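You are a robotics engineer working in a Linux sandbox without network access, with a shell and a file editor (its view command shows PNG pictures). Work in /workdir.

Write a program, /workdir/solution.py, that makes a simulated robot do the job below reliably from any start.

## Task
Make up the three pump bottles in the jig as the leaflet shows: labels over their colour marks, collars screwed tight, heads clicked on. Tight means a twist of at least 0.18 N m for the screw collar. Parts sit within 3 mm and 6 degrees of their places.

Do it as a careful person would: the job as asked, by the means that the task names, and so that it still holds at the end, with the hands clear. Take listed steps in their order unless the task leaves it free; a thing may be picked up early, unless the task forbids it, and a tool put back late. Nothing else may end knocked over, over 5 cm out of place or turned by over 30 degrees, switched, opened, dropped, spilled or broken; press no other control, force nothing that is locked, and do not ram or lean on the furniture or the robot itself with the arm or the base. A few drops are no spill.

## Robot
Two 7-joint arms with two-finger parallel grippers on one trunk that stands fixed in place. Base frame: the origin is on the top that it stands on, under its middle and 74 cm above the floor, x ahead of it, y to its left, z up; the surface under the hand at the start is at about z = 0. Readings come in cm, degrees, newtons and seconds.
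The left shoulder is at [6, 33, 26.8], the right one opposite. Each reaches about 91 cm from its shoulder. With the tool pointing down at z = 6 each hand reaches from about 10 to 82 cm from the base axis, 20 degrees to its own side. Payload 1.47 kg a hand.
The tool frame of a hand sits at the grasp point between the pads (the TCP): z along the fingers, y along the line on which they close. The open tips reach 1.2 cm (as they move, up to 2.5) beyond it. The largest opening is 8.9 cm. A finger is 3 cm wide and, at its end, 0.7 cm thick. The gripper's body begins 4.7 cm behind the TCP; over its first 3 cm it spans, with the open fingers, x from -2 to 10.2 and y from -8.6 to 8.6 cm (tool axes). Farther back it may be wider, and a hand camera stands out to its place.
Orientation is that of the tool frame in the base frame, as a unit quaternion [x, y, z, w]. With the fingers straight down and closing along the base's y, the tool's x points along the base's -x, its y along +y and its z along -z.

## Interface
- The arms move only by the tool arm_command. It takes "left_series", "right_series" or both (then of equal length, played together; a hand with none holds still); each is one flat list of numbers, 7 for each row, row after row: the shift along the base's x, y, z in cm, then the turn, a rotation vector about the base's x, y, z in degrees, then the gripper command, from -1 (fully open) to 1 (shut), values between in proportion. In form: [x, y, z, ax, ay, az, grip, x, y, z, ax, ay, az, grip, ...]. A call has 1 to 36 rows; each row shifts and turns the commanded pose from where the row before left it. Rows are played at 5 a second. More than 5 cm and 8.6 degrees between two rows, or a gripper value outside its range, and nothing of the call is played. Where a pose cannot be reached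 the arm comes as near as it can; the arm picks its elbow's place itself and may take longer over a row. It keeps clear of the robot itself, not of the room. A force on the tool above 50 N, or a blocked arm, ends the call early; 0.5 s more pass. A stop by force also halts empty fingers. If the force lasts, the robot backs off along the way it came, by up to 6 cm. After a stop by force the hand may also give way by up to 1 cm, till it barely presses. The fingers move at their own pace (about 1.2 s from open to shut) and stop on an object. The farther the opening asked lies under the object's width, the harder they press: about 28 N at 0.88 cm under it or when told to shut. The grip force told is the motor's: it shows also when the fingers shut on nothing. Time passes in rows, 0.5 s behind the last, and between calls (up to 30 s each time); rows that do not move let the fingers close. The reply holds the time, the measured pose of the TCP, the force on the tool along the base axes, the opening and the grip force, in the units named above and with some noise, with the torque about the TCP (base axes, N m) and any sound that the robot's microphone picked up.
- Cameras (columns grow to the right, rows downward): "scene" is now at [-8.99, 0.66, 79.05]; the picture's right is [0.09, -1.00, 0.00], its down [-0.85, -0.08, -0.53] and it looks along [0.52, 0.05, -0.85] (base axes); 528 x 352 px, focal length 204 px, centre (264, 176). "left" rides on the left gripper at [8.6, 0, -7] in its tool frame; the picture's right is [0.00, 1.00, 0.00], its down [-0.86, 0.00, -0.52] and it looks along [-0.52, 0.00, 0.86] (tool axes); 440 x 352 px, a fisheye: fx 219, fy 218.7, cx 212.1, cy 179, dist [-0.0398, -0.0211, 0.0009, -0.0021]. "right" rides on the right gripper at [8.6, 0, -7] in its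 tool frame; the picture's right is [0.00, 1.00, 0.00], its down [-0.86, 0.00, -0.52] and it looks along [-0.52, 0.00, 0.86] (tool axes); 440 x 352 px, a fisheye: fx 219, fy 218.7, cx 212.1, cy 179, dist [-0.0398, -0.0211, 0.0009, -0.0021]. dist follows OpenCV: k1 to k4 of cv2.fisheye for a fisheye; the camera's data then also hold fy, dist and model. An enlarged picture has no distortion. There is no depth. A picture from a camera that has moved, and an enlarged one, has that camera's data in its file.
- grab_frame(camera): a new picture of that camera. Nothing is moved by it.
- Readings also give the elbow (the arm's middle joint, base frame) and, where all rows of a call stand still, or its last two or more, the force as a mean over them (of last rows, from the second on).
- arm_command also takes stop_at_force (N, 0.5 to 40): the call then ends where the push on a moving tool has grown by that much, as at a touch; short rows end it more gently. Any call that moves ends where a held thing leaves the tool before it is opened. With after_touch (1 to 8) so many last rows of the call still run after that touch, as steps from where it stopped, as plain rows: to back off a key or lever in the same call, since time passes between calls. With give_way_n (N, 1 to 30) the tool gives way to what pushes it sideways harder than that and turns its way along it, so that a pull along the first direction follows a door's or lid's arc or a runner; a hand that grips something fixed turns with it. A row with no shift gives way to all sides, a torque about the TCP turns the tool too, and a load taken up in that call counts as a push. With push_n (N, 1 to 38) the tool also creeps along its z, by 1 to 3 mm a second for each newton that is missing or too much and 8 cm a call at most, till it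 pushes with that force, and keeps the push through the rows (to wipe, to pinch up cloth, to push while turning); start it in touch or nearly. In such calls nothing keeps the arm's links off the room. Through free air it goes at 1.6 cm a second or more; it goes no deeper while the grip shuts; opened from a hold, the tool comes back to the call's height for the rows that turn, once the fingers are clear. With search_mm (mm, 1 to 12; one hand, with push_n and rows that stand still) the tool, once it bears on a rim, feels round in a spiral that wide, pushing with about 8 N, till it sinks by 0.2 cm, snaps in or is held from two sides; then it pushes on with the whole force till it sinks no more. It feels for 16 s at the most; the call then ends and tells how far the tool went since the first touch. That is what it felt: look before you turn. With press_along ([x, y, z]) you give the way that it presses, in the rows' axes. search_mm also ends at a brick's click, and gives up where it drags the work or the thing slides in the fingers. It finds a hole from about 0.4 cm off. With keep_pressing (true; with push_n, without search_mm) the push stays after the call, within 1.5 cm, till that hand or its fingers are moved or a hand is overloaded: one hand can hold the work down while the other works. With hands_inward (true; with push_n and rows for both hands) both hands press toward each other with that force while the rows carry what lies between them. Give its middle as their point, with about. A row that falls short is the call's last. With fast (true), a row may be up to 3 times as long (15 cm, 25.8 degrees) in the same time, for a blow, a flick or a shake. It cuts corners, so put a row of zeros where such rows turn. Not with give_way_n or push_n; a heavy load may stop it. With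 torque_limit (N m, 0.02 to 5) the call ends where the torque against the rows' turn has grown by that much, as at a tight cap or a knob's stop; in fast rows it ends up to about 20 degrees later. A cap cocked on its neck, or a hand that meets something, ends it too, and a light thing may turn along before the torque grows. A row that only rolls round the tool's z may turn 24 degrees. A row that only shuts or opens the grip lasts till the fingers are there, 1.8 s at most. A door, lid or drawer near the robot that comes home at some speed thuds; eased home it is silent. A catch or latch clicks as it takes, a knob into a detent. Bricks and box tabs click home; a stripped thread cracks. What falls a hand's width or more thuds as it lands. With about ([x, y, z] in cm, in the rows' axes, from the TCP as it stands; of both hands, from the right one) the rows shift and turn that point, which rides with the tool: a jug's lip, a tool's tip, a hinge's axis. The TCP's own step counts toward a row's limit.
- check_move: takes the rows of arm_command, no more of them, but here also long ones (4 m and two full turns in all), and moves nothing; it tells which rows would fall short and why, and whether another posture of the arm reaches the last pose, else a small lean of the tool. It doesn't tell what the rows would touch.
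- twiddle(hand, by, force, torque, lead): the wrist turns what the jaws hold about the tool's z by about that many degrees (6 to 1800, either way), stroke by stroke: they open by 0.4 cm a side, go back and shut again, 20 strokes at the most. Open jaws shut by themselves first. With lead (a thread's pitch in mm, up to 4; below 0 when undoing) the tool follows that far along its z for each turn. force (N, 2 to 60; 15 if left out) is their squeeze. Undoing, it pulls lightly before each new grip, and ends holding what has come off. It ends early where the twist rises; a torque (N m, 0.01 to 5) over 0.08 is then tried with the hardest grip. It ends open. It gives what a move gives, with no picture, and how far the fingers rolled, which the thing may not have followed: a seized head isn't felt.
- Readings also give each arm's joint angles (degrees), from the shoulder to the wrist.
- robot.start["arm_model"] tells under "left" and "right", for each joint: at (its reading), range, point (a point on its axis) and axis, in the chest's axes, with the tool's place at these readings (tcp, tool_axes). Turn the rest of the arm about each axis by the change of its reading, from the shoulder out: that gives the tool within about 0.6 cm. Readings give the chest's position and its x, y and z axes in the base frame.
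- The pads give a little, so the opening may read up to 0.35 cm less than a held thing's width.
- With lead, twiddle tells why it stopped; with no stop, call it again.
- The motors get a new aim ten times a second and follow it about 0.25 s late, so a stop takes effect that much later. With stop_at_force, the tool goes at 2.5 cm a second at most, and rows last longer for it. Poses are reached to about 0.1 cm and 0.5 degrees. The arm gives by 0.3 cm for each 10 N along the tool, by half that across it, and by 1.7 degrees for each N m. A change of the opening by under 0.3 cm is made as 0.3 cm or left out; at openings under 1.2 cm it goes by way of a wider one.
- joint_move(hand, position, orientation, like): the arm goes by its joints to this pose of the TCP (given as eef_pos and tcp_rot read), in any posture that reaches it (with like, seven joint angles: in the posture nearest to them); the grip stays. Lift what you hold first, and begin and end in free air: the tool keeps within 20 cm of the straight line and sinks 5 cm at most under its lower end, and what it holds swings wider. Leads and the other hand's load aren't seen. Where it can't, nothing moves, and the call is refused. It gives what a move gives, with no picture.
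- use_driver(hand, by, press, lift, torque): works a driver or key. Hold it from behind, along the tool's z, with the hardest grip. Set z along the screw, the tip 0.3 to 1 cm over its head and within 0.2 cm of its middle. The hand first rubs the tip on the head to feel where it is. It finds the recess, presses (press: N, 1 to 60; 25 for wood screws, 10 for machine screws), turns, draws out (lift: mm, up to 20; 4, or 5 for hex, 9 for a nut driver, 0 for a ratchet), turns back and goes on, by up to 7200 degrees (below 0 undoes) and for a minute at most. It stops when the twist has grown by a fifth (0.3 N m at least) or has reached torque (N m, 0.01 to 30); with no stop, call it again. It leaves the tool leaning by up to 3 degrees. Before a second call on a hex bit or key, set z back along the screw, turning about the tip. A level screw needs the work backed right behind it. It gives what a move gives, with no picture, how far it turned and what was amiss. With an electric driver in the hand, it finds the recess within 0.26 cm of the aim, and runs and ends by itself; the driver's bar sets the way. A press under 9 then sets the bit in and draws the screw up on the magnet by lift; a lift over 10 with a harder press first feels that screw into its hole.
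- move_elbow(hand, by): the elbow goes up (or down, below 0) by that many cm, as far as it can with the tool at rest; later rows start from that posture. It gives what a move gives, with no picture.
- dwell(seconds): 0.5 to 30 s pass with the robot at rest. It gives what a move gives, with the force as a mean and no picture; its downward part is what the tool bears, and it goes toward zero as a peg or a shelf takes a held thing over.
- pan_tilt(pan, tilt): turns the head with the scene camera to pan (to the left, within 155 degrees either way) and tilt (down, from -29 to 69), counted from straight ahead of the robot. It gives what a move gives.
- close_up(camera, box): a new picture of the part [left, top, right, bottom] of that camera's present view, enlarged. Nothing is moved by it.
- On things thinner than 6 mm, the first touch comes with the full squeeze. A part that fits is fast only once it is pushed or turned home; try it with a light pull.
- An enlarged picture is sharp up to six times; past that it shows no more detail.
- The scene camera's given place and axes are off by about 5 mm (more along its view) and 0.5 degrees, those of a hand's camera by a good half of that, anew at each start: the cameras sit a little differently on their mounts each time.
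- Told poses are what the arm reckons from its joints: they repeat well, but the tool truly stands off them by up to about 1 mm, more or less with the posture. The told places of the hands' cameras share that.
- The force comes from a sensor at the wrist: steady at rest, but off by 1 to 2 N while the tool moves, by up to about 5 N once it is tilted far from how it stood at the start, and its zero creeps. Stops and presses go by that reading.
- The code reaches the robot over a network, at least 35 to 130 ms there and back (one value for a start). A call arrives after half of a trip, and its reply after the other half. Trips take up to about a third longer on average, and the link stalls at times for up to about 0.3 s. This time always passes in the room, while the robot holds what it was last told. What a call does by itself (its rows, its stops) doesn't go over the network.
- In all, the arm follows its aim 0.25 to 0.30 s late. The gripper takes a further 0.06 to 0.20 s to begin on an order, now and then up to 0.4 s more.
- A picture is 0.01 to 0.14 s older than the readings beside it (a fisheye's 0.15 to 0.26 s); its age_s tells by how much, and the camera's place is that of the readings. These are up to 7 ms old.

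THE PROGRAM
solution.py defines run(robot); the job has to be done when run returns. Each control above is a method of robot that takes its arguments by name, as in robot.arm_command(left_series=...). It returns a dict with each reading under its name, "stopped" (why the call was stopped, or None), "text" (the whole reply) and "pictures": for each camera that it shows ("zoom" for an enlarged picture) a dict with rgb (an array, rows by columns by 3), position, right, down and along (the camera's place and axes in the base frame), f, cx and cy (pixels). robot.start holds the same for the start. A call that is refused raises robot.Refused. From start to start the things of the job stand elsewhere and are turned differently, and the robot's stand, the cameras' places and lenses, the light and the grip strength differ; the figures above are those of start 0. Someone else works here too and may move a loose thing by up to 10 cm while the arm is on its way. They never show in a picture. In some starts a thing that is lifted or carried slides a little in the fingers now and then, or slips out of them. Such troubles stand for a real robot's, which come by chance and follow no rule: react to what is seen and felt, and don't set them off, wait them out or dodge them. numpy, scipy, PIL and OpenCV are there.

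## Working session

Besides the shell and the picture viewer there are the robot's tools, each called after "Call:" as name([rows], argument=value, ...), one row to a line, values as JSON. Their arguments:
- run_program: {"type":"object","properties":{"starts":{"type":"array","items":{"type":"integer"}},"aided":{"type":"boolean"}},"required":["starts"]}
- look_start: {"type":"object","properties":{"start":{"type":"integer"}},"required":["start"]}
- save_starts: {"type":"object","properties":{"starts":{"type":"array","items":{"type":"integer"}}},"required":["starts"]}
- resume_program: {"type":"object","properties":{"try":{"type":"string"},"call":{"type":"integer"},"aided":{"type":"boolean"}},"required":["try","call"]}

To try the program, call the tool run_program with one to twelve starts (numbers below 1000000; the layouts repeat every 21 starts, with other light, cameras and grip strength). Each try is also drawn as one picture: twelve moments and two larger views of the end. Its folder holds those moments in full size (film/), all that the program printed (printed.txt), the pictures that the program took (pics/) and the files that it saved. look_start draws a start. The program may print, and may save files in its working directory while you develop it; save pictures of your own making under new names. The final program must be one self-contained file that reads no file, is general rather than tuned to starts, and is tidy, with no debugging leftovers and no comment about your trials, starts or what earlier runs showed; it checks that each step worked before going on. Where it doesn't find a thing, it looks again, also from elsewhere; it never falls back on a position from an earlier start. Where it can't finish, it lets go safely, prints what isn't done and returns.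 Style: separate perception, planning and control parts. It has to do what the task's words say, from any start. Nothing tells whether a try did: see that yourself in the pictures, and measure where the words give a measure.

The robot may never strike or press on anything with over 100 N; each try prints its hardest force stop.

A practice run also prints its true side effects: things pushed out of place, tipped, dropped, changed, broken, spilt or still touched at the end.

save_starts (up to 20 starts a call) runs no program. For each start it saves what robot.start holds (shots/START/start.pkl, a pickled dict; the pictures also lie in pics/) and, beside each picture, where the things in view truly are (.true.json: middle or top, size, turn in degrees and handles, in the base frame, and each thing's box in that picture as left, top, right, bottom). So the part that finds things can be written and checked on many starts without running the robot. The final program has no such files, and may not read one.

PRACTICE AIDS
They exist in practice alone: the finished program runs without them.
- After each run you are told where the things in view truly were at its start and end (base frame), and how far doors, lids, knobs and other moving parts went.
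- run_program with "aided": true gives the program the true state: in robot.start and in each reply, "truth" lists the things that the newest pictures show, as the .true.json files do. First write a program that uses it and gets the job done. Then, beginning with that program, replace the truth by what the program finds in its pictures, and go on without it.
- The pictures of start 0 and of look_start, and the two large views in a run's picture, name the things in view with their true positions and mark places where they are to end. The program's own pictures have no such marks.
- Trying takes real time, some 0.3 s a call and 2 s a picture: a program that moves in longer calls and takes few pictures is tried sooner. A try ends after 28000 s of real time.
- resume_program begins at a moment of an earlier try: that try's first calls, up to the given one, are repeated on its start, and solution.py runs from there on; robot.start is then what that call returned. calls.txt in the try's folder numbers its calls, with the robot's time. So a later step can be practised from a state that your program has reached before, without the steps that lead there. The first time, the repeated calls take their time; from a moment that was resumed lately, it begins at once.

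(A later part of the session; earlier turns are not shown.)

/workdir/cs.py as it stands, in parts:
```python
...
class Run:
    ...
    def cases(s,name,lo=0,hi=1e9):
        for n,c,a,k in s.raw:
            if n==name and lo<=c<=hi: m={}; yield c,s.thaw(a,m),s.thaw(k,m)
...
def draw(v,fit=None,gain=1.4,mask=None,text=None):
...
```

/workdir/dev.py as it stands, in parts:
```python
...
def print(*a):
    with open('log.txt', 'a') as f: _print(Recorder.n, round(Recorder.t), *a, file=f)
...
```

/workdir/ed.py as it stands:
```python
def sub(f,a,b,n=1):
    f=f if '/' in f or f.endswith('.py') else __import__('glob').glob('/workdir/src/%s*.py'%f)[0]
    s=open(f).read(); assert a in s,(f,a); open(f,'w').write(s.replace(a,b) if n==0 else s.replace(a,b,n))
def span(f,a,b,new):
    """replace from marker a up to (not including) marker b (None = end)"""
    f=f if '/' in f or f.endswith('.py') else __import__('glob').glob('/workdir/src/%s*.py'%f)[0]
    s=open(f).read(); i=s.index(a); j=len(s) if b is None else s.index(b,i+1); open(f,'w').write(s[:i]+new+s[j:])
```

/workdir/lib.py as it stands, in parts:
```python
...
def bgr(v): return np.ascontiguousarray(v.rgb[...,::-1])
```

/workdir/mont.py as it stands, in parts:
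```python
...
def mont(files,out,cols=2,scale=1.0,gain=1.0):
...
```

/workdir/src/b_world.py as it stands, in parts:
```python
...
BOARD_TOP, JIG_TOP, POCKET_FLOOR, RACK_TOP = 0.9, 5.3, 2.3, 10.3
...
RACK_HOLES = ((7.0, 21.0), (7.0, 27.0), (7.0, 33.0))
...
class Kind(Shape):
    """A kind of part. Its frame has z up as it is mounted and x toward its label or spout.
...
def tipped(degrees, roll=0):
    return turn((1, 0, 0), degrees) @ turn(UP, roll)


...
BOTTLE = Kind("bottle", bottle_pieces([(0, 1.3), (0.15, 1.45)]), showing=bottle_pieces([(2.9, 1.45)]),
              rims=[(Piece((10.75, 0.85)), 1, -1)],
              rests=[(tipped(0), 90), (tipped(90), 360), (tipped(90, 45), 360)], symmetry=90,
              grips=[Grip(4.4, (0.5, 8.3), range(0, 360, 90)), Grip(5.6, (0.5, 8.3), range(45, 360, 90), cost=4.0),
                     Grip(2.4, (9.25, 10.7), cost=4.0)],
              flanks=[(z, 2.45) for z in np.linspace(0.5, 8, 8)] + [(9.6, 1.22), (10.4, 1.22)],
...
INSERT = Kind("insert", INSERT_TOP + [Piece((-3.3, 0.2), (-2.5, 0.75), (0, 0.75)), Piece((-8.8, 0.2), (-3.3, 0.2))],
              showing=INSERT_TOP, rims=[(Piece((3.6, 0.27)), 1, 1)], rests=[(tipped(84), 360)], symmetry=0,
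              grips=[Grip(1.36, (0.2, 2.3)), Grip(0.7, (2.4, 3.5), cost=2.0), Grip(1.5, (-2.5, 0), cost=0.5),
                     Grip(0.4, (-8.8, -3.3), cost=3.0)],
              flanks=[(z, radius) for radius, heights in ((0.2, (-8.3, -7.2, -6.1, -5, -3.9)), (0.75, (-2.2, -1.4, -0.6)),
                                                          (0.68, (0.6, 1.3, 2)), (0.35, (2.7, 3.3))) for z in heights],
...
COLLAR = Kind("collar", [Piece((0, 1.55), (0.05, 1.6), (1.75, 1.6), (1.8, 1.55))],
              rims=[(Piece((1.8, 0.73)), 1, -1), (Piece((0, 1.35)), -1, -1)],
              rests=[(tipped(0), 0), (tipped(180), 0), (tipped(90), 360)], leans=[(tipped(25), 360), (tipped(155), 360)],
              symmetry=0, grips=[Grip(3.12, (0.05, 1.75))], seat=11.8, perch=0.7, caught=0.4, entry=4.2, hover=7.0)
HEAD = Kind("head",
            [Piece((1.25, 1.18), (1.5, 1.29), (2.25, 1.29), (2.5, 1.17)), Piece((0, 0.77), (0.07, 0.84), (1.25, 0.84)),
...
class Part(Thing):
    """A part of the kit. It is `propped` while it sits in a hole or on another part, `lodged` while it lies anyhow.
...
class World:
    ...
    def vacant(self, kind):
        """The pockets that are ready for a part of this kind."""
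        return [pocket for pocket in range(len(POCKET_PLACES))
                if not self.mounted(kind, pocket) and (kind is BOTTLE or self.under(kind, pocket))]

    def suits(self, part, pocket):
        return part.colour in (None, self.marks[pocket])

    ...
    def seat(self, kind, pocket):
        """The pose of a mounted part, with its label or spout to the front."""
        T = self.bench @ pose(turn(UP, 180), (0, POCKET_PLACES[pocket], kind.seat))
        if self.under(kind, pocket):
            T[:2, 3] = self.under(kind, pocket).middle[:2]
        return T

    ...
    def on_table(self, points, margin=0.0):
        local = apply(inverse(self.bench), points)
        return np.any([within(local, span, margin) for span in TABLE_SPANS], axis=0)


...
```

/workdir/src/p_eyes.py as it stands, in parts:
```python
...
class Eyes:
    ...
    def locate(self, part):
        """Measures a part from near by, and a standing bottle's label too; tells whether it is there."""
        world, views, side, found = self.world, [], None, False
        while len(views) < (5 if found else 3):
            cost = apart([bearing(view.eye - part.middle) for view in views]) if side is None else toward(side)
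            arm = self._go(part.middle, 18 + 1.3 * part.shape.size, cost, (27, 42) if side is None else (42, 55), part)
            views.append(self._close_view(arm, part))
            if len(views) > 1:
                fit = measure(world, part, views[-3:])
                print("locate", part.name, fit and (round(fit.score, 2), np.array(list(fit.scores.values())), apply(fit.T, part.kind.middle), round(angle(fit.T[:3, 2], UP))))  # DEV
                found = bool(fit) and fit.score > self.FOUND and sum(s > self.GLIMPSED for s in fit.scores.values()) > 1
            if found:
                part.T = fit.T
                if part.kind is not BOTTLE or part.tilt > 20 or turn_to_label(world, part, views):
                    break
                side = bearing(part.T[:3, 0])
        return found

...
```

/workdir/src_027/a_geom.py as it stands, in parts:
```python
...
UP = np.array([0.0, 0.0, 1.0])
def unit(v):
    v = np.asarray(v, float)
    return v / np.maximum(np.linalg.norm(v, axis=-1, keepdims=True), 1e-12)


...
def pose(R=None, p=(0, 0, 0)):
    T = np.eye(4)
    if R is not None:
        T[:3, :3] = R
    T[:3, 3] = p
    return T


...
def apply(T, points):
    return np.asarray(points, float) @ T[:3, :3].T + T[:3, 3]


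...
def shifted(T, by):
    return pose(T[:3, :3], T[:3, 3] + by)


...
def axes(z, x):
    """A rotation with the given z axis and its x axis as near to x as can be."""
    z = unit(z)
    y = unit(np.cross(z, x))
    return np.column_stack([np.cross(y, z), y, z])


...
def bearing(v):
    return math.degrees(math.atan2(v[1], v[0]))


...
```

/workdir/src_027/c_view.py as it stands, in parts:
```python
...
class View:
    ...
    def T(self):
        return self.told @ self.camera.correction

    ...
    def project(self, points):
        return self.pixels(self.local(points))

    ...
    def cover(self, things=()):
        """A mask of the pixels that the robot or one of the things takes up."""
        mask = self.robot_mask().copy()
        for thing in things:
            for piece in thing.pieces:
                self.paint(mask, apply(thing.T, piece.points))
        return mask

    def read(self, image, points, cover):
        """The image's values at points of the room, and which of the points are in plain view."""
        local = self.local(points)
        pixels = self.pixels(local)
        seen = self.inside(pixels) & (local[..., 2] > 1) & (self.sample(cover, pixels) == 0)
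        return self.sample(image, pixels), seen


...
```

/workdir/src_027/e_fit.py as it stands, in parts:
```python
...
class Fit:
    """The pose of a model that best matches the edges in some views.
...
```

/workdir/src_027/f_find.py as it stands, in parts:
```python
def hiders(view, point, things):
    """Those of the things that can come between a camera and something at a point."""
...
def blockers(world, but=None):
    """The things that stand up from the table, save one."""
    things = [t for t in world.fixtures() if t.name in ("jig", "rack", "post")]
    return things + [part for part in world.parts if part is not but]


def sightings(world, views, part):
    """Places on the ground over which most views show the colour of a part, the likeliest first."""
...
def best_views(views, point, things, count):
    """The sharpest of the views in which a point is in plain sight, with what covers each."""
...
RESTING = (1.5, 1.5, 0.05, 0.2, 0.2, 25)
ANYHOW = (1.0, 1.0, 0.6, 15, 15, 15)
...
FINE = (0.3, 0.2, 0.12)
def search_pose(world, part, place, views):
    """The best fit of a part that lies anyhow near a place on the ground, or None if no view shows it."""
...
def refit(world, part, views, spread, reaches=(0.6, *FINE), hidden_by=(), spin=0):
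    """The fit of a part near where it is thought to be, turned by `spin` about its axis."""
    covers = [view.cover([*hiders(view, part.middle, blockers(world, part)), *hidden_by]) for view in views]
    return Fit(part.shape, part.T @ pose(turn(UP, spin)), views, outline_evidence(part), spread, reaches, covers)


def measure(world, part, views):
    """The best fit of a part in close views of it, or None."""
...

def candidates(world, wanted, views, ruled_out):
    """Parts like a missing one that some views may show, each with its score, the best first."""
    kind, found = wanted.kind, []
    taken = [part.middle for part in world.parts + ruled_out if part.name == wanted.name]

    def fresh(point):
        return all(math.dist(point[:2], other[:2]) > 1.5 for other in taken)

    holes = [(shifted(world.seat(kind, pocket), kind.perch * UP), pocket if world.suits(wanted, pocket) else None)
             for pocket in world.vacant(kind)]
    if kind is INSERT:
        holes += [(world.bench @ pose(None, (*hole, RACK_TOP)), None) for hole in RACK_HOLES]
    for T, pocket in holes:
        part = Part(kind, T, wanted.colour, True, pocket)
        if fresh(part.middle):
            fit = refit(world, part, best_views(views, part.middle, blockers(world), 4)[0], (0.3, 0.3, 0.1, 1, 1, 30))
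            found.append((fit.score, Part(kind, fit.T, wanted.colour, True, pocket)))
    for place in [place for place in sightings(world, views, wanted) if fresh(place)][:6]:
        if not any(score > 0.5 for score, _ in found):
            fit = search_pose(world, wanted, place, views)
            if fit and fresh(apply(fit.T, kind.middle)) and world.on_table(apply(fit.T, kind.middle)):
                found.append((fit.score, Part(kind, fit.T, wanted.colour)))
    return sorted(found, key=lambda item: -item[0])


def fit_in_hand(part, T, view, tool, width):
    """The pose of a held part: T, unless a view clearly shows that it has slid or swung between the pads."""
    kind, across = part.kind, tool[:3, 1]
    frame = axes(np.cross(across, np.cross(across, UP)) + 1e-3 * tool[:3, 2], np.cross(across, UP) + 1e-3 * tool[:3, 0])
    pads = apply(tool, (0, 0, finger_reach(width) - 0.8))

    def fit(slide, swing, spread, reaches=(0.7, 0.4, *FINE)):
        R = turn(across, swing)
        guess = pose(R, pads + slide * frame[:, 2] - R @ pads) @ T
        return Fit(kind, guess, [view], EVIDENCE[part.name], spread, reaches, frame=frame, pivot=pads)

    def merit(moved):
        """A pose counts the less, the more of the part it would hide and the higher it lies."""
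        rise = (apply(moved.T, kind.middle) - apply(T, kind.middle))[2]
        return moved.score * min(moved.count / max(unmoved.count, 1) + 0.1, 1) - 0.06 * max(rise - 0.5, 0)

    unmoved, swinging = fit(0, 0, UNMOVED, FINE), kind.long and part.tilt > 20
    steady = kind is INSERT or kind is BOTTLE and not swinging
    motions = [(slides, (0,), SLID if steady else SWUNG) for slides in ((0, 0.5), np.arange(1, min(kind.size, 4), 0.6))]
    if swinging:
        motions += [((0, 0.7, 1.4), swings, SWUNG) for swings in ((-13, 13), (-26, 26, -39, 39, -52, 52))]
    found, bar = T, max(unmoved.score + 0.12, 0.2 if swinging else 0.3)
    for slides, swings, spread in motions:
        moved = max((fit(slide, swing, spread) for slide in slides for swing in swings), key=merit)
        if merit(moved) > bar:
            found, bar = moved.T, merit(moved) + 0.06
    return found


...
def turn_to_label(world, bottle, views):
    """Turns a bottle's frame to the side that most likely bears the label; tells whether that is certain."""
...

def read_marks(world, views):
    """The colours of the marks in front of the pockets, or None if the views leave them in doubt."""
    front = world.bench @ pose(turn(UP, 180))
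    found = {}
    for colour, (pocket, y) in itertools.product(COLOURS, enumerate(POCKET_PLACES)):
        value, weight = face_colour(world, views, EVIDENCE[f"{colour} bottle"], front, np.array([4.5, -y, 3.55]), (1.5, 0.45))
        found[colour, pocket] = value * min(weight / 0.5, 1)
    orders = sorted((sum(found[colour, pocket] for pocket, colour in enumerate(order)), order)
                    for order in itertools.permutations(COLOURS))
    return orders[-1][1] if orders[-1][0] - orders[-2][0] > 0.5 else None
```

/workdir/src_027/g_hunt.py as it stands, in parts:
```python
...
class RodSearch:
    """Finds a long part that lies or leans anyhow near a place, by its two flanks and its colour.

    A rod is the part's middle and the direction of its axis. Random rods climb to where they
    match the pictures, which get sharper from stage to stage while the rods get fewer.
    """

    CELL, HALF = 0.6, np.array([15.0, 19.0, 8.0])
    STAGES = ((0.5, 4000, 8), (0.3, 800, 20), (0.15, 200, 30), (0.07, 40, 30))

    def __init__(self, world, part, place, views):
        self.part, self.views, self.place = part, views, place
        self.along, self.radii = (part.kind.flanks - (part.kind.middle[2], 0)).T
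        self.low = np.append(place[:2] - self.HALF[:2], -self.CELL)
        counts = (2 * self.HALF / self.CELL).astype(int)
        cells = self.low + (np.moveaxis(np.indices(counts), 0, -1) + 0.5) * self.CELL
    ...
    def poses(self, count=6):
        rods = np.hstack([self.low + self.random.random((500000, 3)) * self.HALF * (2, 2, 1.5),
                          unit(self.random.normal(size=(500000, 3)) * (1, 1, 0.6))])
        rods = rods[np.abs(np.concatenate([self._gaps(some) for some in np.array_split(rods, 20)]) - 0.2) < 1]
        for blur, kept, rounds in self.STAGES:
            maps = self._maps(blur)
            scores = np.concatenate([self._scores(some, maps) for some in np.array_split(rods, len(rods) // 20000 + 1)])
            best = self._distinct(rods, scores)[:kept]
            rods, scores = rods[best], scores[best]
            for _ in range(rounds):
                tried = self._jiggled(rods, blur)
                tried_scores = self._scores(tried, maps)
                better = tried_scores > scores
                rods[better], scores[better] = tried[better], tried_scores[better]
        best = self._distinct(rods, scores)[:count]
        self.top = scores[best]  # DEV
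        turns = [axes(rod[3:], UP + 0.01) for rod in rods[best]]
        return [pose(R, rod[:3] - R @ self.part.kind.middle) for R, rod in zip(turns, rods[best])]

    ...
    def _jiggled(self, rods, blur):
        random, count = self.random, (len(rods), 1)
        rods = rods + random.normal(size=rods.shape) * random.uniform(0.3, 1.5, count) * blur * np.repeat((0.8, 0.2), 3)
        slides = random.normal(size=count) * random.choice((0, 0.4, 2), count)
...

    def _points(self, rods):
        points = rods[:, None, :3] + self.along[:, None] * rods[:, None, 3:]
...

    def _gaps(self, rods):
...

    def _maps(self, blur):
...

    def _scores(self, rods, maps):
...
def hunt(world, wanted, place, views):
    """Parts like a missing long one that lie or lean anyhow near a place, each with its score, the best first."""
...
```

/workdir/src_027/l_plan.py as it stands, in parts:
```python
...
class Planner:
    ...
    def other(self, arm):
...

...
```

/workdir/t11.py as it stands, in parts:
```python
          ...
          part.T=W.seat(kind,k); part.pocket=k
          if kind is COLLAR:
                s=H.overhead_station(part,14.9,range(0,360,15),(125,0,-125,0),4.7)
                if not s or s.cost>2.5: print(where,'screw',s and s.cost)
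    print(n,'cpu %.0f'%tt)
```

```bash
cd /workdir && cat ed.py lib.py t32.py t57.py t56.py; grep -nE "DROP|Setback|Giving|Not done|All three|does not sit|REFUSED|Traceback|collar" runs/028_start81/log.txt | sed -n 1,120p | cut -c1-200
```

```text
def sub(f,a,b,n=1):
    f=f if '/' in f or f.endswith('.py') else __import__('glob').glob('/workdir/src/%s*.py'%f)[0]
    s=open(f).read(); assert a in s,(f,a); open(f,'w').write(s.replace(a,b) if n==0 else s.replace(a,b,n))
def span(f,a,b,new):
    """replace from marker a up to (not including) marker b (None = end)"""
    f=f if '/' in f or f.endswith('.py') else __import__('glob').glob('/workdir/src/%s*.py'%f)[0]
    s=open(f).read(); i=s.index(a); j=len(s) if b is None else s.index(b,i+1); open(f,'w').write(s[:i]+new+s[j:])
import glob,pickle,json,sys,time
exec(''.join(open(f).read() for f in sorted(glob.glob('/workdir/src/*.py'))))
from mont import mont
np.set_printoptions(precision=2,suppress=True,linewidth=170)
def P(f): return pickle.load(open(f,'rb'))
def readlog(run):
    out=[]
    with open(f'/workdir/runs/{run}/log.pkl','rb') as f:
        while True:
            try: e=pickle.load(f)
            except EOFError: break
            out.append(e)
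    return out
def unpack(r):
    r=dict(r)
    if r.get('pictures'): r['pictures']={k:dict(p,rgb=cv2.imdecode(np.frombuffer(p['rgb'],np.uint8),1)) for k,p in r['pictures'].items()}
    return r
class Stub:
    Refused=Exception
    def __init__(s,st): s.start=st
class Data:
    """all views of a run: .views list with .note .truth .tool .call"""
    def __init__(s,run):
        log=readlog(run); s.run=run; st=unpack(log[0][2]); s.link=Link(Stub(st)); s.arms=[Arm(s.link,h) for h in('left','right')]; s.cams=Cameras(s.link,s.arms)
        s.views=[]; note=('start',); s.truth={}; n=0
        for k,(name,kw,r) in enumerate(log):
            if name=='note': note=kw; continue
            n+=name!='start'
            if isinstance(r,str): continue
            r=unpack(r); s.link.readings.update(r)
            for t in r.get('truth',[]): s.truth[(t['name'],tuple(np.round(t['centre'])))]=t
            for c,p in (r.get('pictures') or {}).items():
                cam=kw['camera'] if c=='zoom' else c
                v=s.cams._view(cam,p); v.note=note; v.zoom=c=='zoom'; v.truth=r.get('truth'); v.call=n; v.time=s.link.readings['time']
                v.tool=s.cams.arms[cam].tool if cam!='scene' else None; v.width=s.cams.arms[cam].width if cam!='scene' else None
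                s.views.append(v)
        s.truth=list(s.truth.values())
    def sel(s,note=None,cam=None,zoom=None): return [v for v in s.views if (note is None or v.note[0]==note) and (cam is None or v.camera.name==cam) and (zoom is None or v.zoom==zoom)]
def bgr(v): return np.ascontiguousarray(v.rgb[...,::-1])
from cs import *
R=Run(sys.argv[1]); ims=[]
for n in map(int,sys.argv[2:]):
    v=R.view(n); ims.append(draw(v,text=str(n)))
mont(ims,'v/a.png',min(3,len(ims)))
from t56 import *
exec(open('/workdir/src/g_hunt.py').read())
par=int(sys.argv[1])
for n,(s,c,W,part,views,X,t,earlier) in enumerate(drops(sys.argv[2].split(','))):
    b=apply(inverse(W.bench),X)
    if n%2!=par or abs(b[1])>18 or abs(b[0])>13: continue
    vs=[views[k] for k in(1,7,13,4,10)][:int(sys.argv[3])]; t0=time.process_time(); part=Part(part.kind,pose(),part.colour); kind=part.kind
    h=RodSearch(W,part,W.bench[:3,3]+(1,0,3),vs); Ts=h.poses(); row=[]
    for sc,T in zip(h.top,Ts):
        m=apply(T,kind.middle); covers=[v.cover(hiders(v,m,blockers(W))) for v in vs]
        f=max((Fit(kind,T@pose(turn(UP,r)),vs,outline_evidence(part),ANYHOW,(1.6,0.8,0.5,*FINE) if kind is BOTTLE else (0.6,*FINE),covers) for r in((0,22,45,67) if kind is BOTTLE else (0,))),key=lambda f:f.score); m=apply(f.T,kind.middle); d=math.dist(m,X)
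        row.append('%.2f/%.2f%s'%(sc,f.score,'(OK %.1f)'%d if d<1.5 else '(e)' if any(math.dist(m,e)<3 for e in earlier) else '~' if d<6 else ''))
    print(s,c,b.round(),t['tilt'],'%.0fs'%(time.process_time()-t0),*row,flush=True)
from t51 import *
def drops(kinds=('insert','bottle')):
    for s in (9,15,17,0,1,6,7,10,18,8,22):
        R=Run('026_start%d'%s); earlier=[]
        for c,(W,part,views,X),k in R.cases('drop'):
            if part.kind.name in kinds:
                t=min((t for v in views for t in v.truth or []),key=lambda t:math.dist(t['centre'],X))
                yield s,c,W,part,views,np.array(X),t,list(earlier)
            earlier.append(np.array(X))
if __name__=='__main__':
  ims=[]
  for s,c,W,part,views,X,t,earlier in drops(('insert','bottle','collar','head')):
    b=apply(inverse(W.bench),X)
    odd=t['tilt']>10 and abs(t['tilt']-(84 if part.kind is INSERT else 90))>4 and t['tilt']<170 or X[2]>(4 if part.kind is not BOTTLE else 7)
    print(s,c,part.name,b,t['tilt'],len(views),'*'*int(odd))
    if odd:
        v=max(views,key=lambda v:v.scale(X)); v=[v for v in views if v.zoom][-1]; ims.append(cv2.resize(draw(v,text='%d %d'%(s,c),gain=1.2),(300,300)))
  mont(ims,'v/a.png',6)
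7:84 104 candidate collar 0.65 [ 34.94 -31.01   1.79] None False
8:84 104 candidate collar 0.61 [50.82 15.25  1.8 ] None False
9:84 104 candidate collar 0.76 [ 29.47 -11.11   1.79] None False
73:369 488 locate collar (0.84, array([0.83, 0.85]), array([50.81, 15.35,  1.78]), 0)
74:369 488 plan collar [50.81 15.35  0.88] 0 left cost 1.6 w 3.1 pitch 0 mount
75:374 497 confirm collar 0.89 [-0.02  0.01 -0.01] 0.1 [50.8  15.35  0.87]
76:381 506 grip collar 3.12 3.17
78:386 512 DROP collar [50.77 15.32 13.73]
79:386 512 Setback: test drop 1.
80:406 534 candidate collar 0.62 [ 30.97 -39.45   1.59] None False
81:415 548 locate collar (0.19, array([0.1 , 0.33]), array([ 31.58, -39.74,   1.59]), 90)
82:418 552 locate collar (0.18, array([0.17, 0.16, 0.21]), array([ 30.97, -39.77,   1.58]), 90)
83:418 552 candidate collar 0.45 [47.2  18.01  1.8 ] None False
84:428 567 locate collar (0.66, array([0.72, 0.6 ]), array([47.07, 18.12,  1.79]), 180)
86:448 596 locate collar (0.67, array([0.68, 0.66]), array([47.09, 18.13,  1.78]), 180)
87:448 596 plan collar [47.09 18.13  2.68] 180 left cost 6.6 w 3.1 pitch 180 stage
88:454 609 confirm collar 0.69 [-0.01  0.    0.01] 0.0 [47.08 18.13  2.69]
89:459 615 grip collar 3.12 3.08
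91:478 638 locate collar (0.58, array([0.59, 0.58]), array([46.05, 28.34, 11.19]), 180)
92:478 638 plan collar [46.05 28.34 12.09] 180 left cost 7.2 w 3.1 pitch 103 stage
93:483 654 confirm collar 0.78 [ 0.1   0.   -0.01] 0.5 [46.15 28.34 12.08]
94:490 663 grip collar 3.12 3.17
96:511 694 locate collar (0.8, array([0.81, 0.78]), array([24.85,  4.61,  2.44]), 90)
97:511 694 plan collar [25.31  5.39  2.44] 90 left cost 3.3 w 3.1 pitch 77 mount
98:517 710 confirm collar 0.8 [-0.04  0.01 -0.03] 0.5 [25.27  5.4   2.41]
99:522 716 grip collar 3.12 3.17
101:529 726 DROP collar [34.91 10.49 20.2 ]
102:529 726 Setback: test drop 2.
103:552 752 candidate collar 0.39 [20.12 15.43  0.89] None False
104:561 770 locate collar (0.65, array([0.65, 0.64]), array([19.97, 15.48,  0.9 ]), 180)
107:581 794 locate collar (0.66, array([0.66, 0.66]), array([19.96, 15.41,  0.92]), 180)
108:581 794 plan collar [19.96 15.41  1.82] 180 left cost 6.7 w 3.1 pitch 166 stage
109:587 808 confirm collar 0.66 [-0.01  0.01  0.01] 0.1 [19.94 15.42  1.83]
110:592 814 grip collar 3.12 3.17
112:611 838 locate collar (0.62, array([0.63, 0.61]), array([45.91, 28.48, 11.21]), 180)
113:611 838 plan collar [45.91 28.48 12.11] 180 left cost 7.1 w 3.1 pitch 103 stage
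114:617 856 confirm collar 0.0 [0. 0. 0.] 0.0 [45.91 28.48 12.11]
115:622 862 grip collar 3.12 3.04
117:644 896 locate collar (0.78, array([0.82, 0.73]), array([25.04,  4.3 ,  2.45]), 90)
118:644 896 plan collar [25.94  4.31  2.45] 90 right cost 3.1 w 3.1 pitch 77 mount
119:652 915 confirm collar 0.75 [-0.02 -0.12 -0.02] 0.1 [25.92  4.19  2.44]
120:657 921 grip collar 3.12 3.19
122:658 924 Setback: the right hand was stopped in row 9 (right hand): the held thing left the tool; the commanded pose is now the measured one.
123:678 948 candidate collar 0.56 [18.21  5.3   1.59] None False
125:696 993 locate collar (0.79, array([0.79, 0.78]), array([18.22,  5.4 ,  1.62]), 90)
126:707 1009 locate collar (0.72, array([0.75, 0.67]), array([18.24,  5.34,  1.54]), 90)
127:707 1009 plan collar [17.45  4.91  1.54] 90 right cost 3.5 w 3.1 pitch 77 mount
128:715 1029 confirm collar 0.81 [-0.01 -0.03 -0.  ] 0.2 [17.44  4.88  1.53]
129:724 1039 grip collar 3.12 3.17
131:739 1058 fit collar [0.12 0.02] 3 1.39 [ 0.  -0.3  0.4]
132:741 1061 fit collar [0.06 0.02] 8 -0.02 [ 1.3 -1.3  0.7]
133:749 1072 confirm collar 0.77 [ 0.08 -0.14  0.03] 0.2 [38.91 -4.05 12.52]
134:754 1079 grip collar 3.12 3.12
135:756 1081 collar touch -0.02268466405275049
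139:767 1170 locate collar (0.87, array([0.87, 0.88]), array([ 29.46, -11.17,   1.78]), 0)
140:767 1170 plan collar [ 29.46 -11.17   0.88] 0 left cost 1.8 w 3.1 pitch 0 mount
141:775 1185 confirm collar 0.77 [0.09 0.1  0.01] 0.1 [ 29.55 -11.07   0.89]
142:782 1193 grip collar 3.12 3.08
144:787 1199 DROP collar [ 29.54 -11.06  13.71]
145:787 1199 Setback: test drop 3.
146:810 1226 candidate collar 0.66 [ 29.46 -11.11   1.79] None False
147:817 1235 locate collar (0.85, array([0.87, 0.84]), array([ 29.44, -11.1 ,   1.79]), 0)
150:832 1253 locate collar (0.87, array([0.82, 0.92]), array([ 29.45, -11.1 ,   1.81]), 0)
151:832 1253 plan collar [ 29.45 -11.1    0.91] 0 left cost 1.8 w 3.1 pitch 0 mount
152:842 1271 confirm collar 0.83 [ 0.1   0.09 -0.01] 0.0 [ 29.55 -11.01   0.9 ]
153:851 1281 grip collar 3.12 3.12
155:866 1299 fit collar [-0.06  0.04] 3 0.06 [ 0.3  1.6 -0.6]
156:873 1307 confirm collar 0.88 [-0.07  0.05  0.03] 0.7 [38.99  4.49 12.52]
157:878 1314 grip collar 3.12 3.04
158:880 1316 collar touch -0.05239492753002395
162:894 1412 locate collar (0.83, array([0.81, 0.85]), array([ 34.94, -30.92,   1.85]), 0)
163:894 1412 plan collar [ 34.94 -30.92   0.95] 0 left cost 2.0 w 3.1 pitch 0 mount
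164:905 1434 confirm collar 0.7 [ 0.11  0.04 -0.01] 0.1 [ 35.05 -30.88   0.93]
165:910 1440 grip collar 3.12 3.17
167:911 1442 Setback: the left hand was stopped in row 8 (left hand): the held thing left the tool; the commanded pose is now the measured one.
168:936 1472 candidate collar 0.43 [ 34.38 -33.71   1.59] None False
169:944 1482 locate collar (0.56, array([0.54, 0.58]), array([ 34.4 , -33.74,   1.58]), 90)
186:1019 1592 locate collar (0.59, array([0.67, 0.46]), array([ 34.41, -33.76,   1.58]), 90)
187:1019 1592 plan collar [ 34.28 -32.87   1.58] 90 left cost 5.2 w 3.1 pitch 103 stage
188:1030 1615 confirm collar 0.65 [ 0.08  0.09 -0.01] 0.3 [ 34.36 -32.78   1.57]
189:1039 1626 grip collar 3.12 3.19
190:1046 1635 in hand collar [-0.06  0.08 -0.18] 1.8183729769885673
192:1060 1659 locate collar (0.74, array([0.65, 0.87]), array([24.99, -3.55,  2.4 ]), 90)
193:1060 1659 plan collar [24.43 -2.85  2.4 ] 90 left cost 5.3 w 3.1 pitch 35 mount
194:1066 1670 confirm collar 0.8 [-0.05 -0.03 -0.  ] 0.4 [24.38 -2.88  2.39]
195:1073 1678 grip collar 3.12 3.12
197:1087 1696 fit collar [-0.02 -0.01] 3 2.98 [-0.2  1.  -1.2]
198:1089 1700 fit collar [ 0.03 -0.  ] 8 0.83 [-0.3  1.2 -0.6]
199:1098 1708 fit collar [-0.03  0.04] 3 0.84 [-0.5  1.3 -0.9]
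200:1100 1711 fit collar [0.01 0.02] 8 0.84 [-0.4  1.  -0.5]
201:1109 1719 fit collar [ 0.03 -0.  ] 3 0.82 [ 0.   1.2 -0.5]
202:1111 1722 fit collar [ 0.07 -0.01] 8 0.82 [ 0.1  1.1 -0.5]
203:1118 1728 fit collar [-0.    0.01] 3 0.84 [ 0.1  1.1 -0.9]
204:1120 1731 fit collar [-0.01  0.01] 8 0.83 [ 0.   1.4 -0.8]
205:1129 1740 fit collar [-0.03  0.03] 3 0.87 [ 0.   1.8 -0.6]
206:1131 1742 fit collar [-0.02  0.02] 8 0.88 [0.3 1.3 0.1]
207:1138 1749 fit collar [-0.07  0.01] 3 0.91 [ 0.1  1.5 -0.7]
208:1140 1751 fit collar [-0.03 -0.02] 8 0.89 [-0.1  1.6 -0.3]
209:1149 1760 fit collar [ 0.07 -0.01] 3 0.85 [ 0.1  1.4 -0.6]
210:1151 1762 fit collar [0.08 0.02] 8 0.84 [ 0.   1.6 -0.6]
211:1160 1771 fit collar [0.04 0.07] 3 0.85 [ 0.   1.6 -0.8]
212:1162 1773 fit collar [0.06 0.07] 8 0.84 [ 0.   1.6 -0.9]
213:1167 1778 fit collar [ 0.02 -0.04] 3 0.84 [-0.1  1.3 -0.5]
214:1169 1781 fit collar [ 0.05 -0.04] 8 0.83 [-0.3  1.4 -0.4]
215:1174 1786 fit collar [ 0.01 -0.01] 3 0.84 [-0.1  1.6 -0.3]
216:1176 1788 fit collar [-0.06 -0.03] 8 0.83 [ 0.1  1.5 -0.6]
217:1183 1795 fit collar [-0.05 -0.02] 3 0.84 [ 0.   1.4 -0.8]
218:1185 1797 fit collar [-0.01 -0.01] 8 0.81 [-0.1  1.6 -0.6]
219:1190 1802 fit collar [0.04 0.03] 3 0.82 [ 0.3  1.3 -0.2]
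220:1192 1805 fit collar [-0.02  0.03] 8 0.84 [0.7 1.7 0.4]
221:1197 1810 fit collar [0.02 0.03] 3 0.9 [0.8 1.8 0.3]
222:1199 1812 fit collar [0.04 0.01] 8 0.88 [0.5 1.6 0.6]
223:1204 1817 fit collar [0.06 0.06] 3 0.9 [ 0.1  1.6 -0.6]
224:1206 1820 fit collar [0.02 0.04] 8 0.9 [0.5 1.6 0.1]
225:1213 1826 fit collar [0.   0.01] 3 0.93 [ 0.   1.5 -0.5]
226:1215 1829 fit collar [0.01 0.03] 8 0.93 [0.5 2.  0.1]
227:1220 1834 fit collar [ 0.02 -0.01] 3 0.94 [-0.3  1.5 -0.7]
228:1222 1836 fit collar [ 0.03 -0.04] 8 0.95 [0.5 1.9 0.6]
229:1227 1841 fit collar [0.07 0.01] 3 0.92 [ 0.1  1.6 -0.5]
230:1229 1843 fit collar [-0.04  0.04] 8 0.93 [0.2 1.8 0. ]
```

```bash
cd /workdir && cat > t60.py <<'E'
from cs import *
import os
# collars on their side: score with both flips, by view
for run in sorted(os.listdir('runs')):
    if not run.startswith(('028','027','025','024')) or not os.path.exists(f'runs/{run}/cases.pkl'): continue
    try: R=Run(run)
    except Exception as e: print(run,e); continue
    for c,(W,part,views),k in R.cases('measure'):
        if part.kind is not COLLAR or part.propped or not 60<part.tilt<120: continue
        f=measure(W,part,views)
        if not f or f.score<.33: continue
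        mid=apply(f.T,COLLAR.middle); R2=f.T[:3,:3]@tipped(180); T2=pose(R2,mid-R2@COLLAR.middle)
        cov=[v.cover(hiders(v,mid,blockers(W,part))) for v in views]
        a,b=(Fit(COLLAR,T,views,yellowness,RESTING,FINE,cov) for T in (f.T,T2))
        print(run,c,'%.2f %.2f'%(a.score,b.score),np.array([f.T[:3,2]@unit(v.eye-mid) for v in views]),np.array(list(a.scores.values()))-np.array(list(b.scores.values())),flush=True)
E
timeout 560 python3 t60.py 2>&1 | tail -70
```

```text
025_start78 855 0.68 0.63 [-0.42  0.46] [-0.    0.15]
028_start73 823 0.68 0.63 [ 0.44 -0.29] [ 0.07 -0.01]
028_start73 830 0.64 0.64 [0.12 0.31] [-0.  0.]
028_start73 883 0.72 0.63 [-0.34  0.43] [0.07 0.08]
028_start73 909 0.71 0.65 [ 0.43 -0.07] [ 0.08 -0.  ]
028_start73 1214 0.66 0.60 [ 0.26 -0.45] [0.01 0.1 ]
028_start73 1228 0.68 0.61 [-0.45  0.26] [0.1  0.01]
028_start81 511 0.80 0.67 [ 0.42 -0.08] [ 0.22 -0.  ]
028_start81 644 0.78 0.64 [ 0.42 -0.34] [ 0.24 -0.01]
028_start81 696 0.79 0.79 [-0.03 -0.03] [-0. -0.]
028_start81 707 0.72 0.68 [ 0.3  -0.43] [-0.01  0.08]
028_start81 944 0.56 0.47 [-0.35 -0.42] [0.11 0.07]
028_start81 1019 0.59 0.48 [-0.52 -0.07] [ 0.17 -0.  ]
028_start81 1060 0.74 0.73 [ 0.44 -0.28] [ 0. -0.]
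```

```bash
cd /workdir && cat > e3.py <<'E'
from ed import *
sub('f_','''def read_marks(world, views):''','''def turn_to_openings(world, collar, views):
    """Turns a collar end for end if its two openings then match better; tells whether that is certain."""
    flipped = Part(COLLAR, collar.T @ FLIPPED_COLLAR)
    kept, turned = (sum(refit(world, part, views, RESTING, FINE).scores.values()) for part in (collar, flipped))
    collar.T = collar.T if kept > turned else flipped.T
    print("openings", kept - turned)  # DEV
    return abs(kept - turned) > 0.1


def side_to_see(world, part, views):
    """Settles which way round a part is; if the views leave that in doubt, returns the side to look from next."""
    if part.kind is BOTTLE and part.tilt < 20 and not turn_to_label(world, part, views):
        return bearing(part.T[:3, 0])
    if part.kind is COLLAR and 45 < part.tilt < 135 and not turn_to_openings(world, part, views):
        return bearing(part.T[:3, 2]) + 180 * len(views)
    return None


def read_marks(world, views):''')
sub('b_','''HEAD = Kind("head",''','''FLIPPED_COLLAR = pose(tipped(180), COLLAR.top * UP)
HEAD = Kind("head",''')
sub('f_','''    for T, pocket in holes:
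''','''    if kind is COLLAR:
        holes += [(shifted(T, 0.8 * UP) @ FLIPPED_COLLAR, None) for T, _ in holes]
    for T, pocket in holes:
''')
sub('p_','''                if part.kind is not BOTTLE or part.tilt > 20 or turn_to_label(world, part, views):
                    break
                side = bearing(part.T[:3, 0])
''','''                side = side_to_see(world, part, views)
                if side is None:
                    break
''')
sub('p_','Measures a part from near by, and a standing bottle\'s label too; tells whether it is there.','Measures a part from near by, and which way round it is; tells whether it is there.')
E
python3 e3.py; cat > t61.py <<'E'
from cs import *
R=Run('028_start81')
for c,(W,part,views),k in R.cases('measure',1059,1061):
    f=measure(W,part,views); part.T=f.T; print(side_to_see(W,part,views))
    mont([draw(v,f) for v in views],'v/a.png',2)
for c,(W,part,views,ro),k in R.cases('candidates',1250,1400):
    print(c,part.name,[(round(s,2),p.middle,p.pocket,round(p.tilt)) for s,p in candidates(W,part,views,ro)])
E
python3 t61.py
```

```text
openings 0.0007203036404106467
308.5391501889498
1298 collar [(0.36, array([ 31.05, -39.52,   1.59]), None, 90), (0.0, array([39.08, 12.9 , 13.4 ]), 0, 0), (0.0, array([39.08, 12.9 , 14.2 ]), None, 180)]
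1344 collar [(0.0, array([39.08, 12.9 , 13.4 ]), 0, 0), (0.0, array([39.08, 12.9 , 14.2 ]), None, 180)]
1380 collar [(0.0, array([39.08, 12.9 , 13.4 ]), 0, 0), (0.0, array([39.08, 12.9 , 14.2 ]), None, 180)]
```

View /workdir/v/a.png

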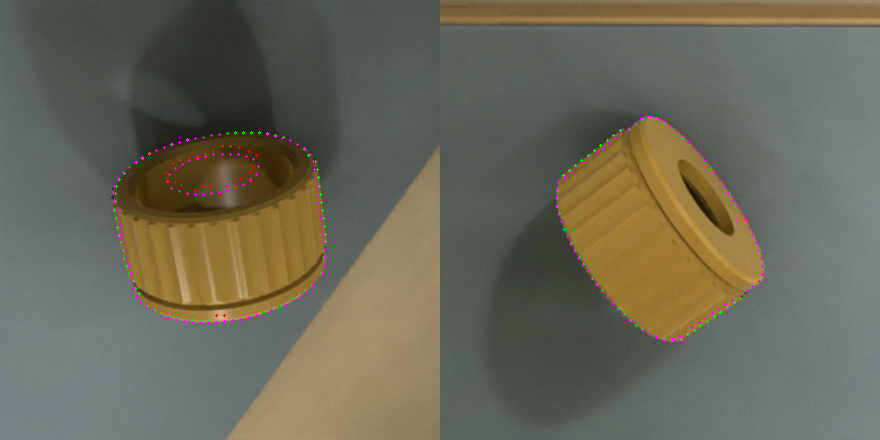

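```bash
cd /workdir && cat > e3.py <<'E'
from ed import *
span('f_','def candidates(','def fit_in_hand','''def perches(world, wanted):
    """The ways in which a missing part may sit in a hole or on another part."""
    kind, ways = wanted.kind, []
    for pocket in world.vacant(kind):
        T = shifted(world.seat(kind, pocket), kind.perch * UP)
        ways.append(Part(kind, T, wanted.colour, True, pocket if world.suits(wanted, pocket) else None))
        if kind is COLLAR:
            ways.append(Part(kind, shifted(T, 0.8 * UP) @ FLIPPED_COLLAR, propped=True))
    if kind is INSERT:
        ways += [Part(kind, world.bench @ pose(None, (*hole, RACK_TOP)), propped=True) for hole in RACK_HOLES]
    return ways


def candidates(world, wanted, views, ruled_out):
    """Parts like a missing one that some views may show, each with its score, the best first."""
    kind, found = wanted.kind, []
    taken = [part.middle for part in world.parts + ruled_out if part.name == wanted.name]
    bulky = [thing for thing in blockers(world) if thing.name != INSERT.name]

    def fresh(point):
        return all(math.dist(point[:2], other[:2]) > 1.5 for other in taken)

    for part in perches(world, wanted):
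        if fresh(part.middle):
            fit = refit(world, part, best_views(views, part.middle, bulky, 4)[0], (0.3, 0.3, 0.1, 1, 1, 30))
            part.T = fit.T
            found.append((fit.score, part))
    for place in [place for place in sightings(world, views, wanted) if fresh(place)][:6]:
        if not any(score > 0.5 for score, _ in found):
            fit = search_pose(world, wanted, place, views)
            if fit and fresh(apply(fit.T, kind.middle)) and world.on_table(apply(fit.T, kind.middle)):
                found.append((fit.score, Part(kind, fit.T, wanted.colour)))
    return sorted(found, key=lambda item: -item[0])


''')
E
python3 e3.py; python3 t61.py; grep -nE "Setback|Giving" runs/028_start81/log.txt | tail -12 | cut -c1-200
```

```text
openings 0.0007203036404106467
308.5391501889498
1298 collar [(0.46, array([39.04, 12.9 , 14.1 ]), None, 180), (0.4, array([38.91, 12.84, 13.46]), 0, 0), (0.36, array([ 31.05, -39.52,   1.59]), None, 90)]
1344 collar [(0.38, array([39.07, 12.65, 14.12]), None, 180), (0.37, array([38.96, 12.81, 13.39]), 0, 0)]
1380 collar [(0.38, array([39.07, 12.65, 14.12]), None, 180), (0.37, array([38.96, 12.81, 13.39]), 0, 0)]
145:787 1199 Setback: test drop 3.
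167:911 1442 Setback: the left hand was stopped in row 8 (left hand): the held thing left the tool; the commanded pose is now the measured one.
235:1247 1862 Setback: the collar does not go into its place.
241:1278 1899 Setback: the collar is not where it was.
249:1390 2048 Setback: one collar is not to be found.
253:1481 2168 Setback: one collar is not to be found.
257:1572 2288 Setback: one collar is not to be found.
261:1662 2409 Setback: one collar is not to be found.
265:1753 2530 Setback: one collar is not to be found.
269:1844 2652 Setback: one collar is not to be found.
273:1935 2776 Setback: one collar is not to be found.
274:1936 2778 Giving up: one collar is not to be found.
```

```bash
cd /workdir && cat > t62.py <<'E'
from cs import *
ims=[]
for run,c0 in (('028_start64',631),('028_start80',336)):
    R=Run(run)
    for c,(W,part,place,views),k in R.cases('hunt',c0,c0):
        t=min((t for v in views for t in v.truth or [] if 'insert' in t['name']),key=lambda t:math.dist(t['centre'],(38.5,-11.8,11)))
        print(run,c,part.name,place,t)
        for v in views:
            p=v.project(np.array(t['centre'])); im=draw(v,gain=1.1); x,y=np.clip(p,110,np.array(v.size)-110).astype(int)
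            ims.append(cv2.resize(im[y-110:y+110,x-110:x+110],(330,330)))
mont(ims,'v/a.png',4)
E
python3 t62.py
```

```text
028_start64 631 insert [ 39.97 -15.56   3.97] {'name': 'pump insert', 'centre': [36.6, -11.9, 10.2], 'size': [2.3, 2.3, 12.4], 'yaw': -137.0, 'tilt': 40, 'foot_top_z': [4.4, 16.0]}
028_start80 336 insert [39.82 -5.62  4.02] {'name': 'pump insert', 'centre': [40.7, -11.6, 11.5], 'size': [2.3, 2.3, 12.4], 'yaw': -117.0, 'tilt': 7, 'foot_top_z': [5.1, 17.8]}
```

View /workdir/v/a.png

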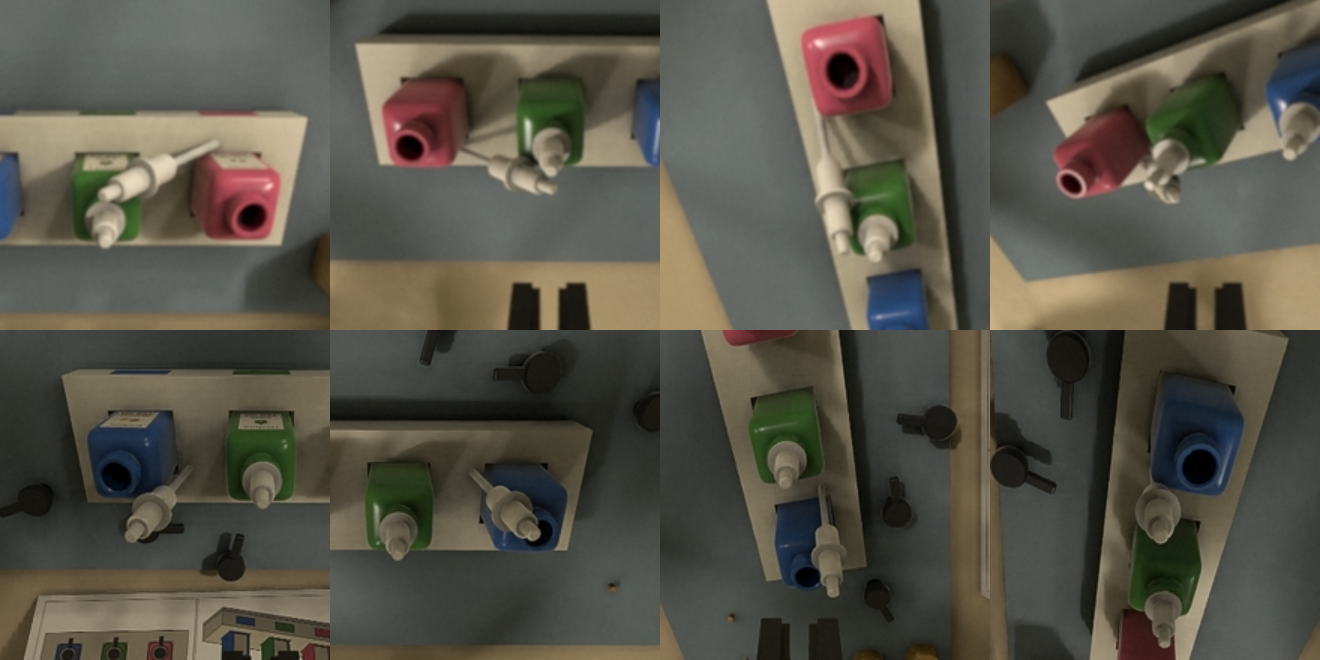

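```bash
cd /workdir && cat > t63.py <<'E'
from cs import *
import re
src=open('/workdir/src/g_hunt.py').read()
src=src.replace('[15.0, 19.0, 8.0]','[15.0, 19.0, 10.0]').replace('(2, 2, 1.5)','(2, 2, 1.35)').replace('(1, 1, 0.6)','(1, 1, %s)'%sys.argv[1])
exec(src)
for run,c0,X in (('028_start64',631,(36.6,-11.9,10.2)),('028_start80',336,(40.7,-11.6,11.5))):
    R=Run(run)
    for c,(W,part,place,views),k in R.cases('hunt',c0,c0):
        t0=time.time(); h=RodSearch(W,part,place,views); Ts=h.poses(); print(run,h.top,[round(math.dist(apply(T,INSERT.middle),X),1) for T in Ts],time.time()-t0)
        rng=np.random.default_rng(0); rods=np.hstack([X+rng.normal(size=(20000,3))*.4,unit(rng.normal(size=(20000,3)))])
        for blur in (.5,.3,.15,.07):
            maps=h._maps(blur); sc=h._scores(rods,maps); b=np.argsort(-sc)[:200]; r,s=rods[b],sc[b]
            for _ in range(15):
                t=h._jiggled(r,blur); ts=h._scores(t,maps); m=ts>s; r[m],s[m]=t[m],ts[m]
            k=np.argmax(s); print('  ',blur,round(s[k],2),r[k],h._gaps(r[k:k+1]),np.array([x[h._points(r[k:k+1])[1]].mean() for x in h.seen]))
        print([(round(s,2),p.middle,round(p.tilt)) for s,p in hunt(W,part,place,views)])
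E
python3 t63.py 0.8
```

```text
028_start64 [0.19 0.19 0.19 0.19 0.18 0.18] [10.3, 10.3, 11.0, 14.0, 10.6, 13.4] 3.9130051136016846
   0.5 0.36 [ 36.51 -11.7    9.81   0.08  -0.6    0.8 ] [-0.37] [0.92 0.92 0.85 0.38]
   0.3 0.29 [ 36.51 -11.7    9.81   0.08  -0.6    0.8 ] [-0.37] [0.92 0.92 0.85 0.38]
   0.15 0.19 [ 36.59 -11.73   9.88   0.1   -0.58   0.81] [-0.37] [0.92 0.92 0.85 0.38]
   0.07 0.13 [ 36.58 -11.82   9.9    0.08  -0.59   0.81] [-0.37] [0.92 0.92 0.85 0.46]
[(0.07, array([ 43.72, -18.21,   5.33]), 79), (0.01, array([ 43.62, -22.34,   4.63]), 67), (-0.01, array([ 43.57, -21.38,   4.23]), 53), (-0.03, array([ 43.61, -18.14,   4.14]), 57), (-0.04, array([ 43.66, -17.6 ,   4.56]), 53), (-0.05, array([ 43.63, -17.86,   4.3 ]), 48)]
028_start80 [0.18 0.17 0.17 0.17 0.14 0.14] [10.4, 16.2, 11.6, 11.8, 16.9, 15.8] 3.2289695739746094
   0.5 0.4 [ 42.65 -11.31   8.69  -0.05  -0.8   -0.6 ] [-0.57] [0.62 0.92 0.92 0.92]
   0.3 0.28 [43.03 -8.02  9.07 -0.06  0.78 -0.62] [0.03] [0.69 1.   1.   1.  ]
   0.15 0.13 [ 40.69 -11.37  11.08   0.03  -0.19   0.98] [-0.38] [1.   1.   1.   0.69]
   0.07 0.09 [ 40.69 -11.76  11.59  -0.    -0.11   0.99] [-0.38] [1.   1.   1.   0.62]
[(0.24, array([43.03, -3.23,  2.31]), 105), (0.21, array([43.05, -4.98,  2.51]), 96), (0.21, array([42.99,  1.39,  2.58]), 84), (0.2, array([42.96,  2.24,  1.8 ]), 87), (0.14, array([42.93, -3.96,  2.49]), 62), (0.13, array([42.96,  2.23,  2.99]), 81)]
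```

```bash
cd /workdir && cat > t64.py <<'E'
from cs import *
src=open('/workdir/src/g_hunt.py').read()
src=src.replace('[15.0, 19.0, 8.0]','[15.0, 19.0, 10.0]').replace('(2, 2, 1.5)','(2, 2, 1.35)')
exec(src); ims=[]
for run,c0,rod in (('028_start64',631,(36.58,-11.82,9.9,.08,-.59,.81)),('028_start80',336,(40.69,-11.76,11.59,0,-.11,.99))):
    R=Run(run); rod=np.array(rod)
    for c,(W,part,place,views),k in R.cases('hunt',c0,c0):
        h=RodSearch(W,part,place,views); Rm=axes(rod[3:],(1,0,0)); p=Part(INSERT,pose(Rm,rod[:3]-Rm@INSERT.middle)); p.lodged=True
        f=refit(W,p,views,ANYHOW); print(f.score,f.scores.values(),apply(f.T,INSERT.middle),f.T[:3,2])
        r=np.append(apply(f.T,INSERT.middle),f.T[:3,2])[None]; print([h._scores(r,h._maps(b)) for b in (.5,.3,.15,.07)])
        for v,fl in zip(views,h.fields):
            pp=v.project(rod[:3]); im=bgr(v).copy(); x,y=np.clip(pp,80,np.array(v.size)-80).astype(int)
            e=(np.linalg.norm(fl,axis=2)*255).astype(np.uint8); e=cv2.cvtColor(e,cv2.COLOR_GRAY2BGR)
            im=cv2.resize(e[y-80:y+80,x-80:x+80],(320,320),interpolation=cv2.INTER_NEAREST)
            pts=h._points(r)[0][0]; side=unit(np.cross(r[0,3:],r[0,:3]-v.eye))*h.radii[:,None]
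            for q in np.vstack([v.project(pts+side),v.project(pts-side)]): cv2.circle(im,tuple(np.rint((q-(x-80,y-80))*2+.5).astype(int)),2,(0,0,255),-1)
            ims.append(im)
mont(ims,'v/a.png',4)
E
python3 t64.py
```

```text
0.20497232962015177 dict_values([np.float64(0.5140552945366257), np.float64(0.3191288788488266), np.float64(-0.020844941004651396), np.float64(0.2642122623617169)]) [ 36.66 -11.84   9.99] [ 0.07 -0.62  0.78]
[array([0.33]), array([0.27]), array([0.18]), array([0.13])]
0.6113691853541785 dict_values([np.float64(0.5637911722452227), np.float64(0.6642278786206289), np.float64(0.6012298566694404), np.float64(0.6171759011554991)]) [ 40.7  -11.63  11.49] [-0.01 -0.12  0.99]
[array([0.21]), array([0.19]), array([0.14]), array([0.1])]
```

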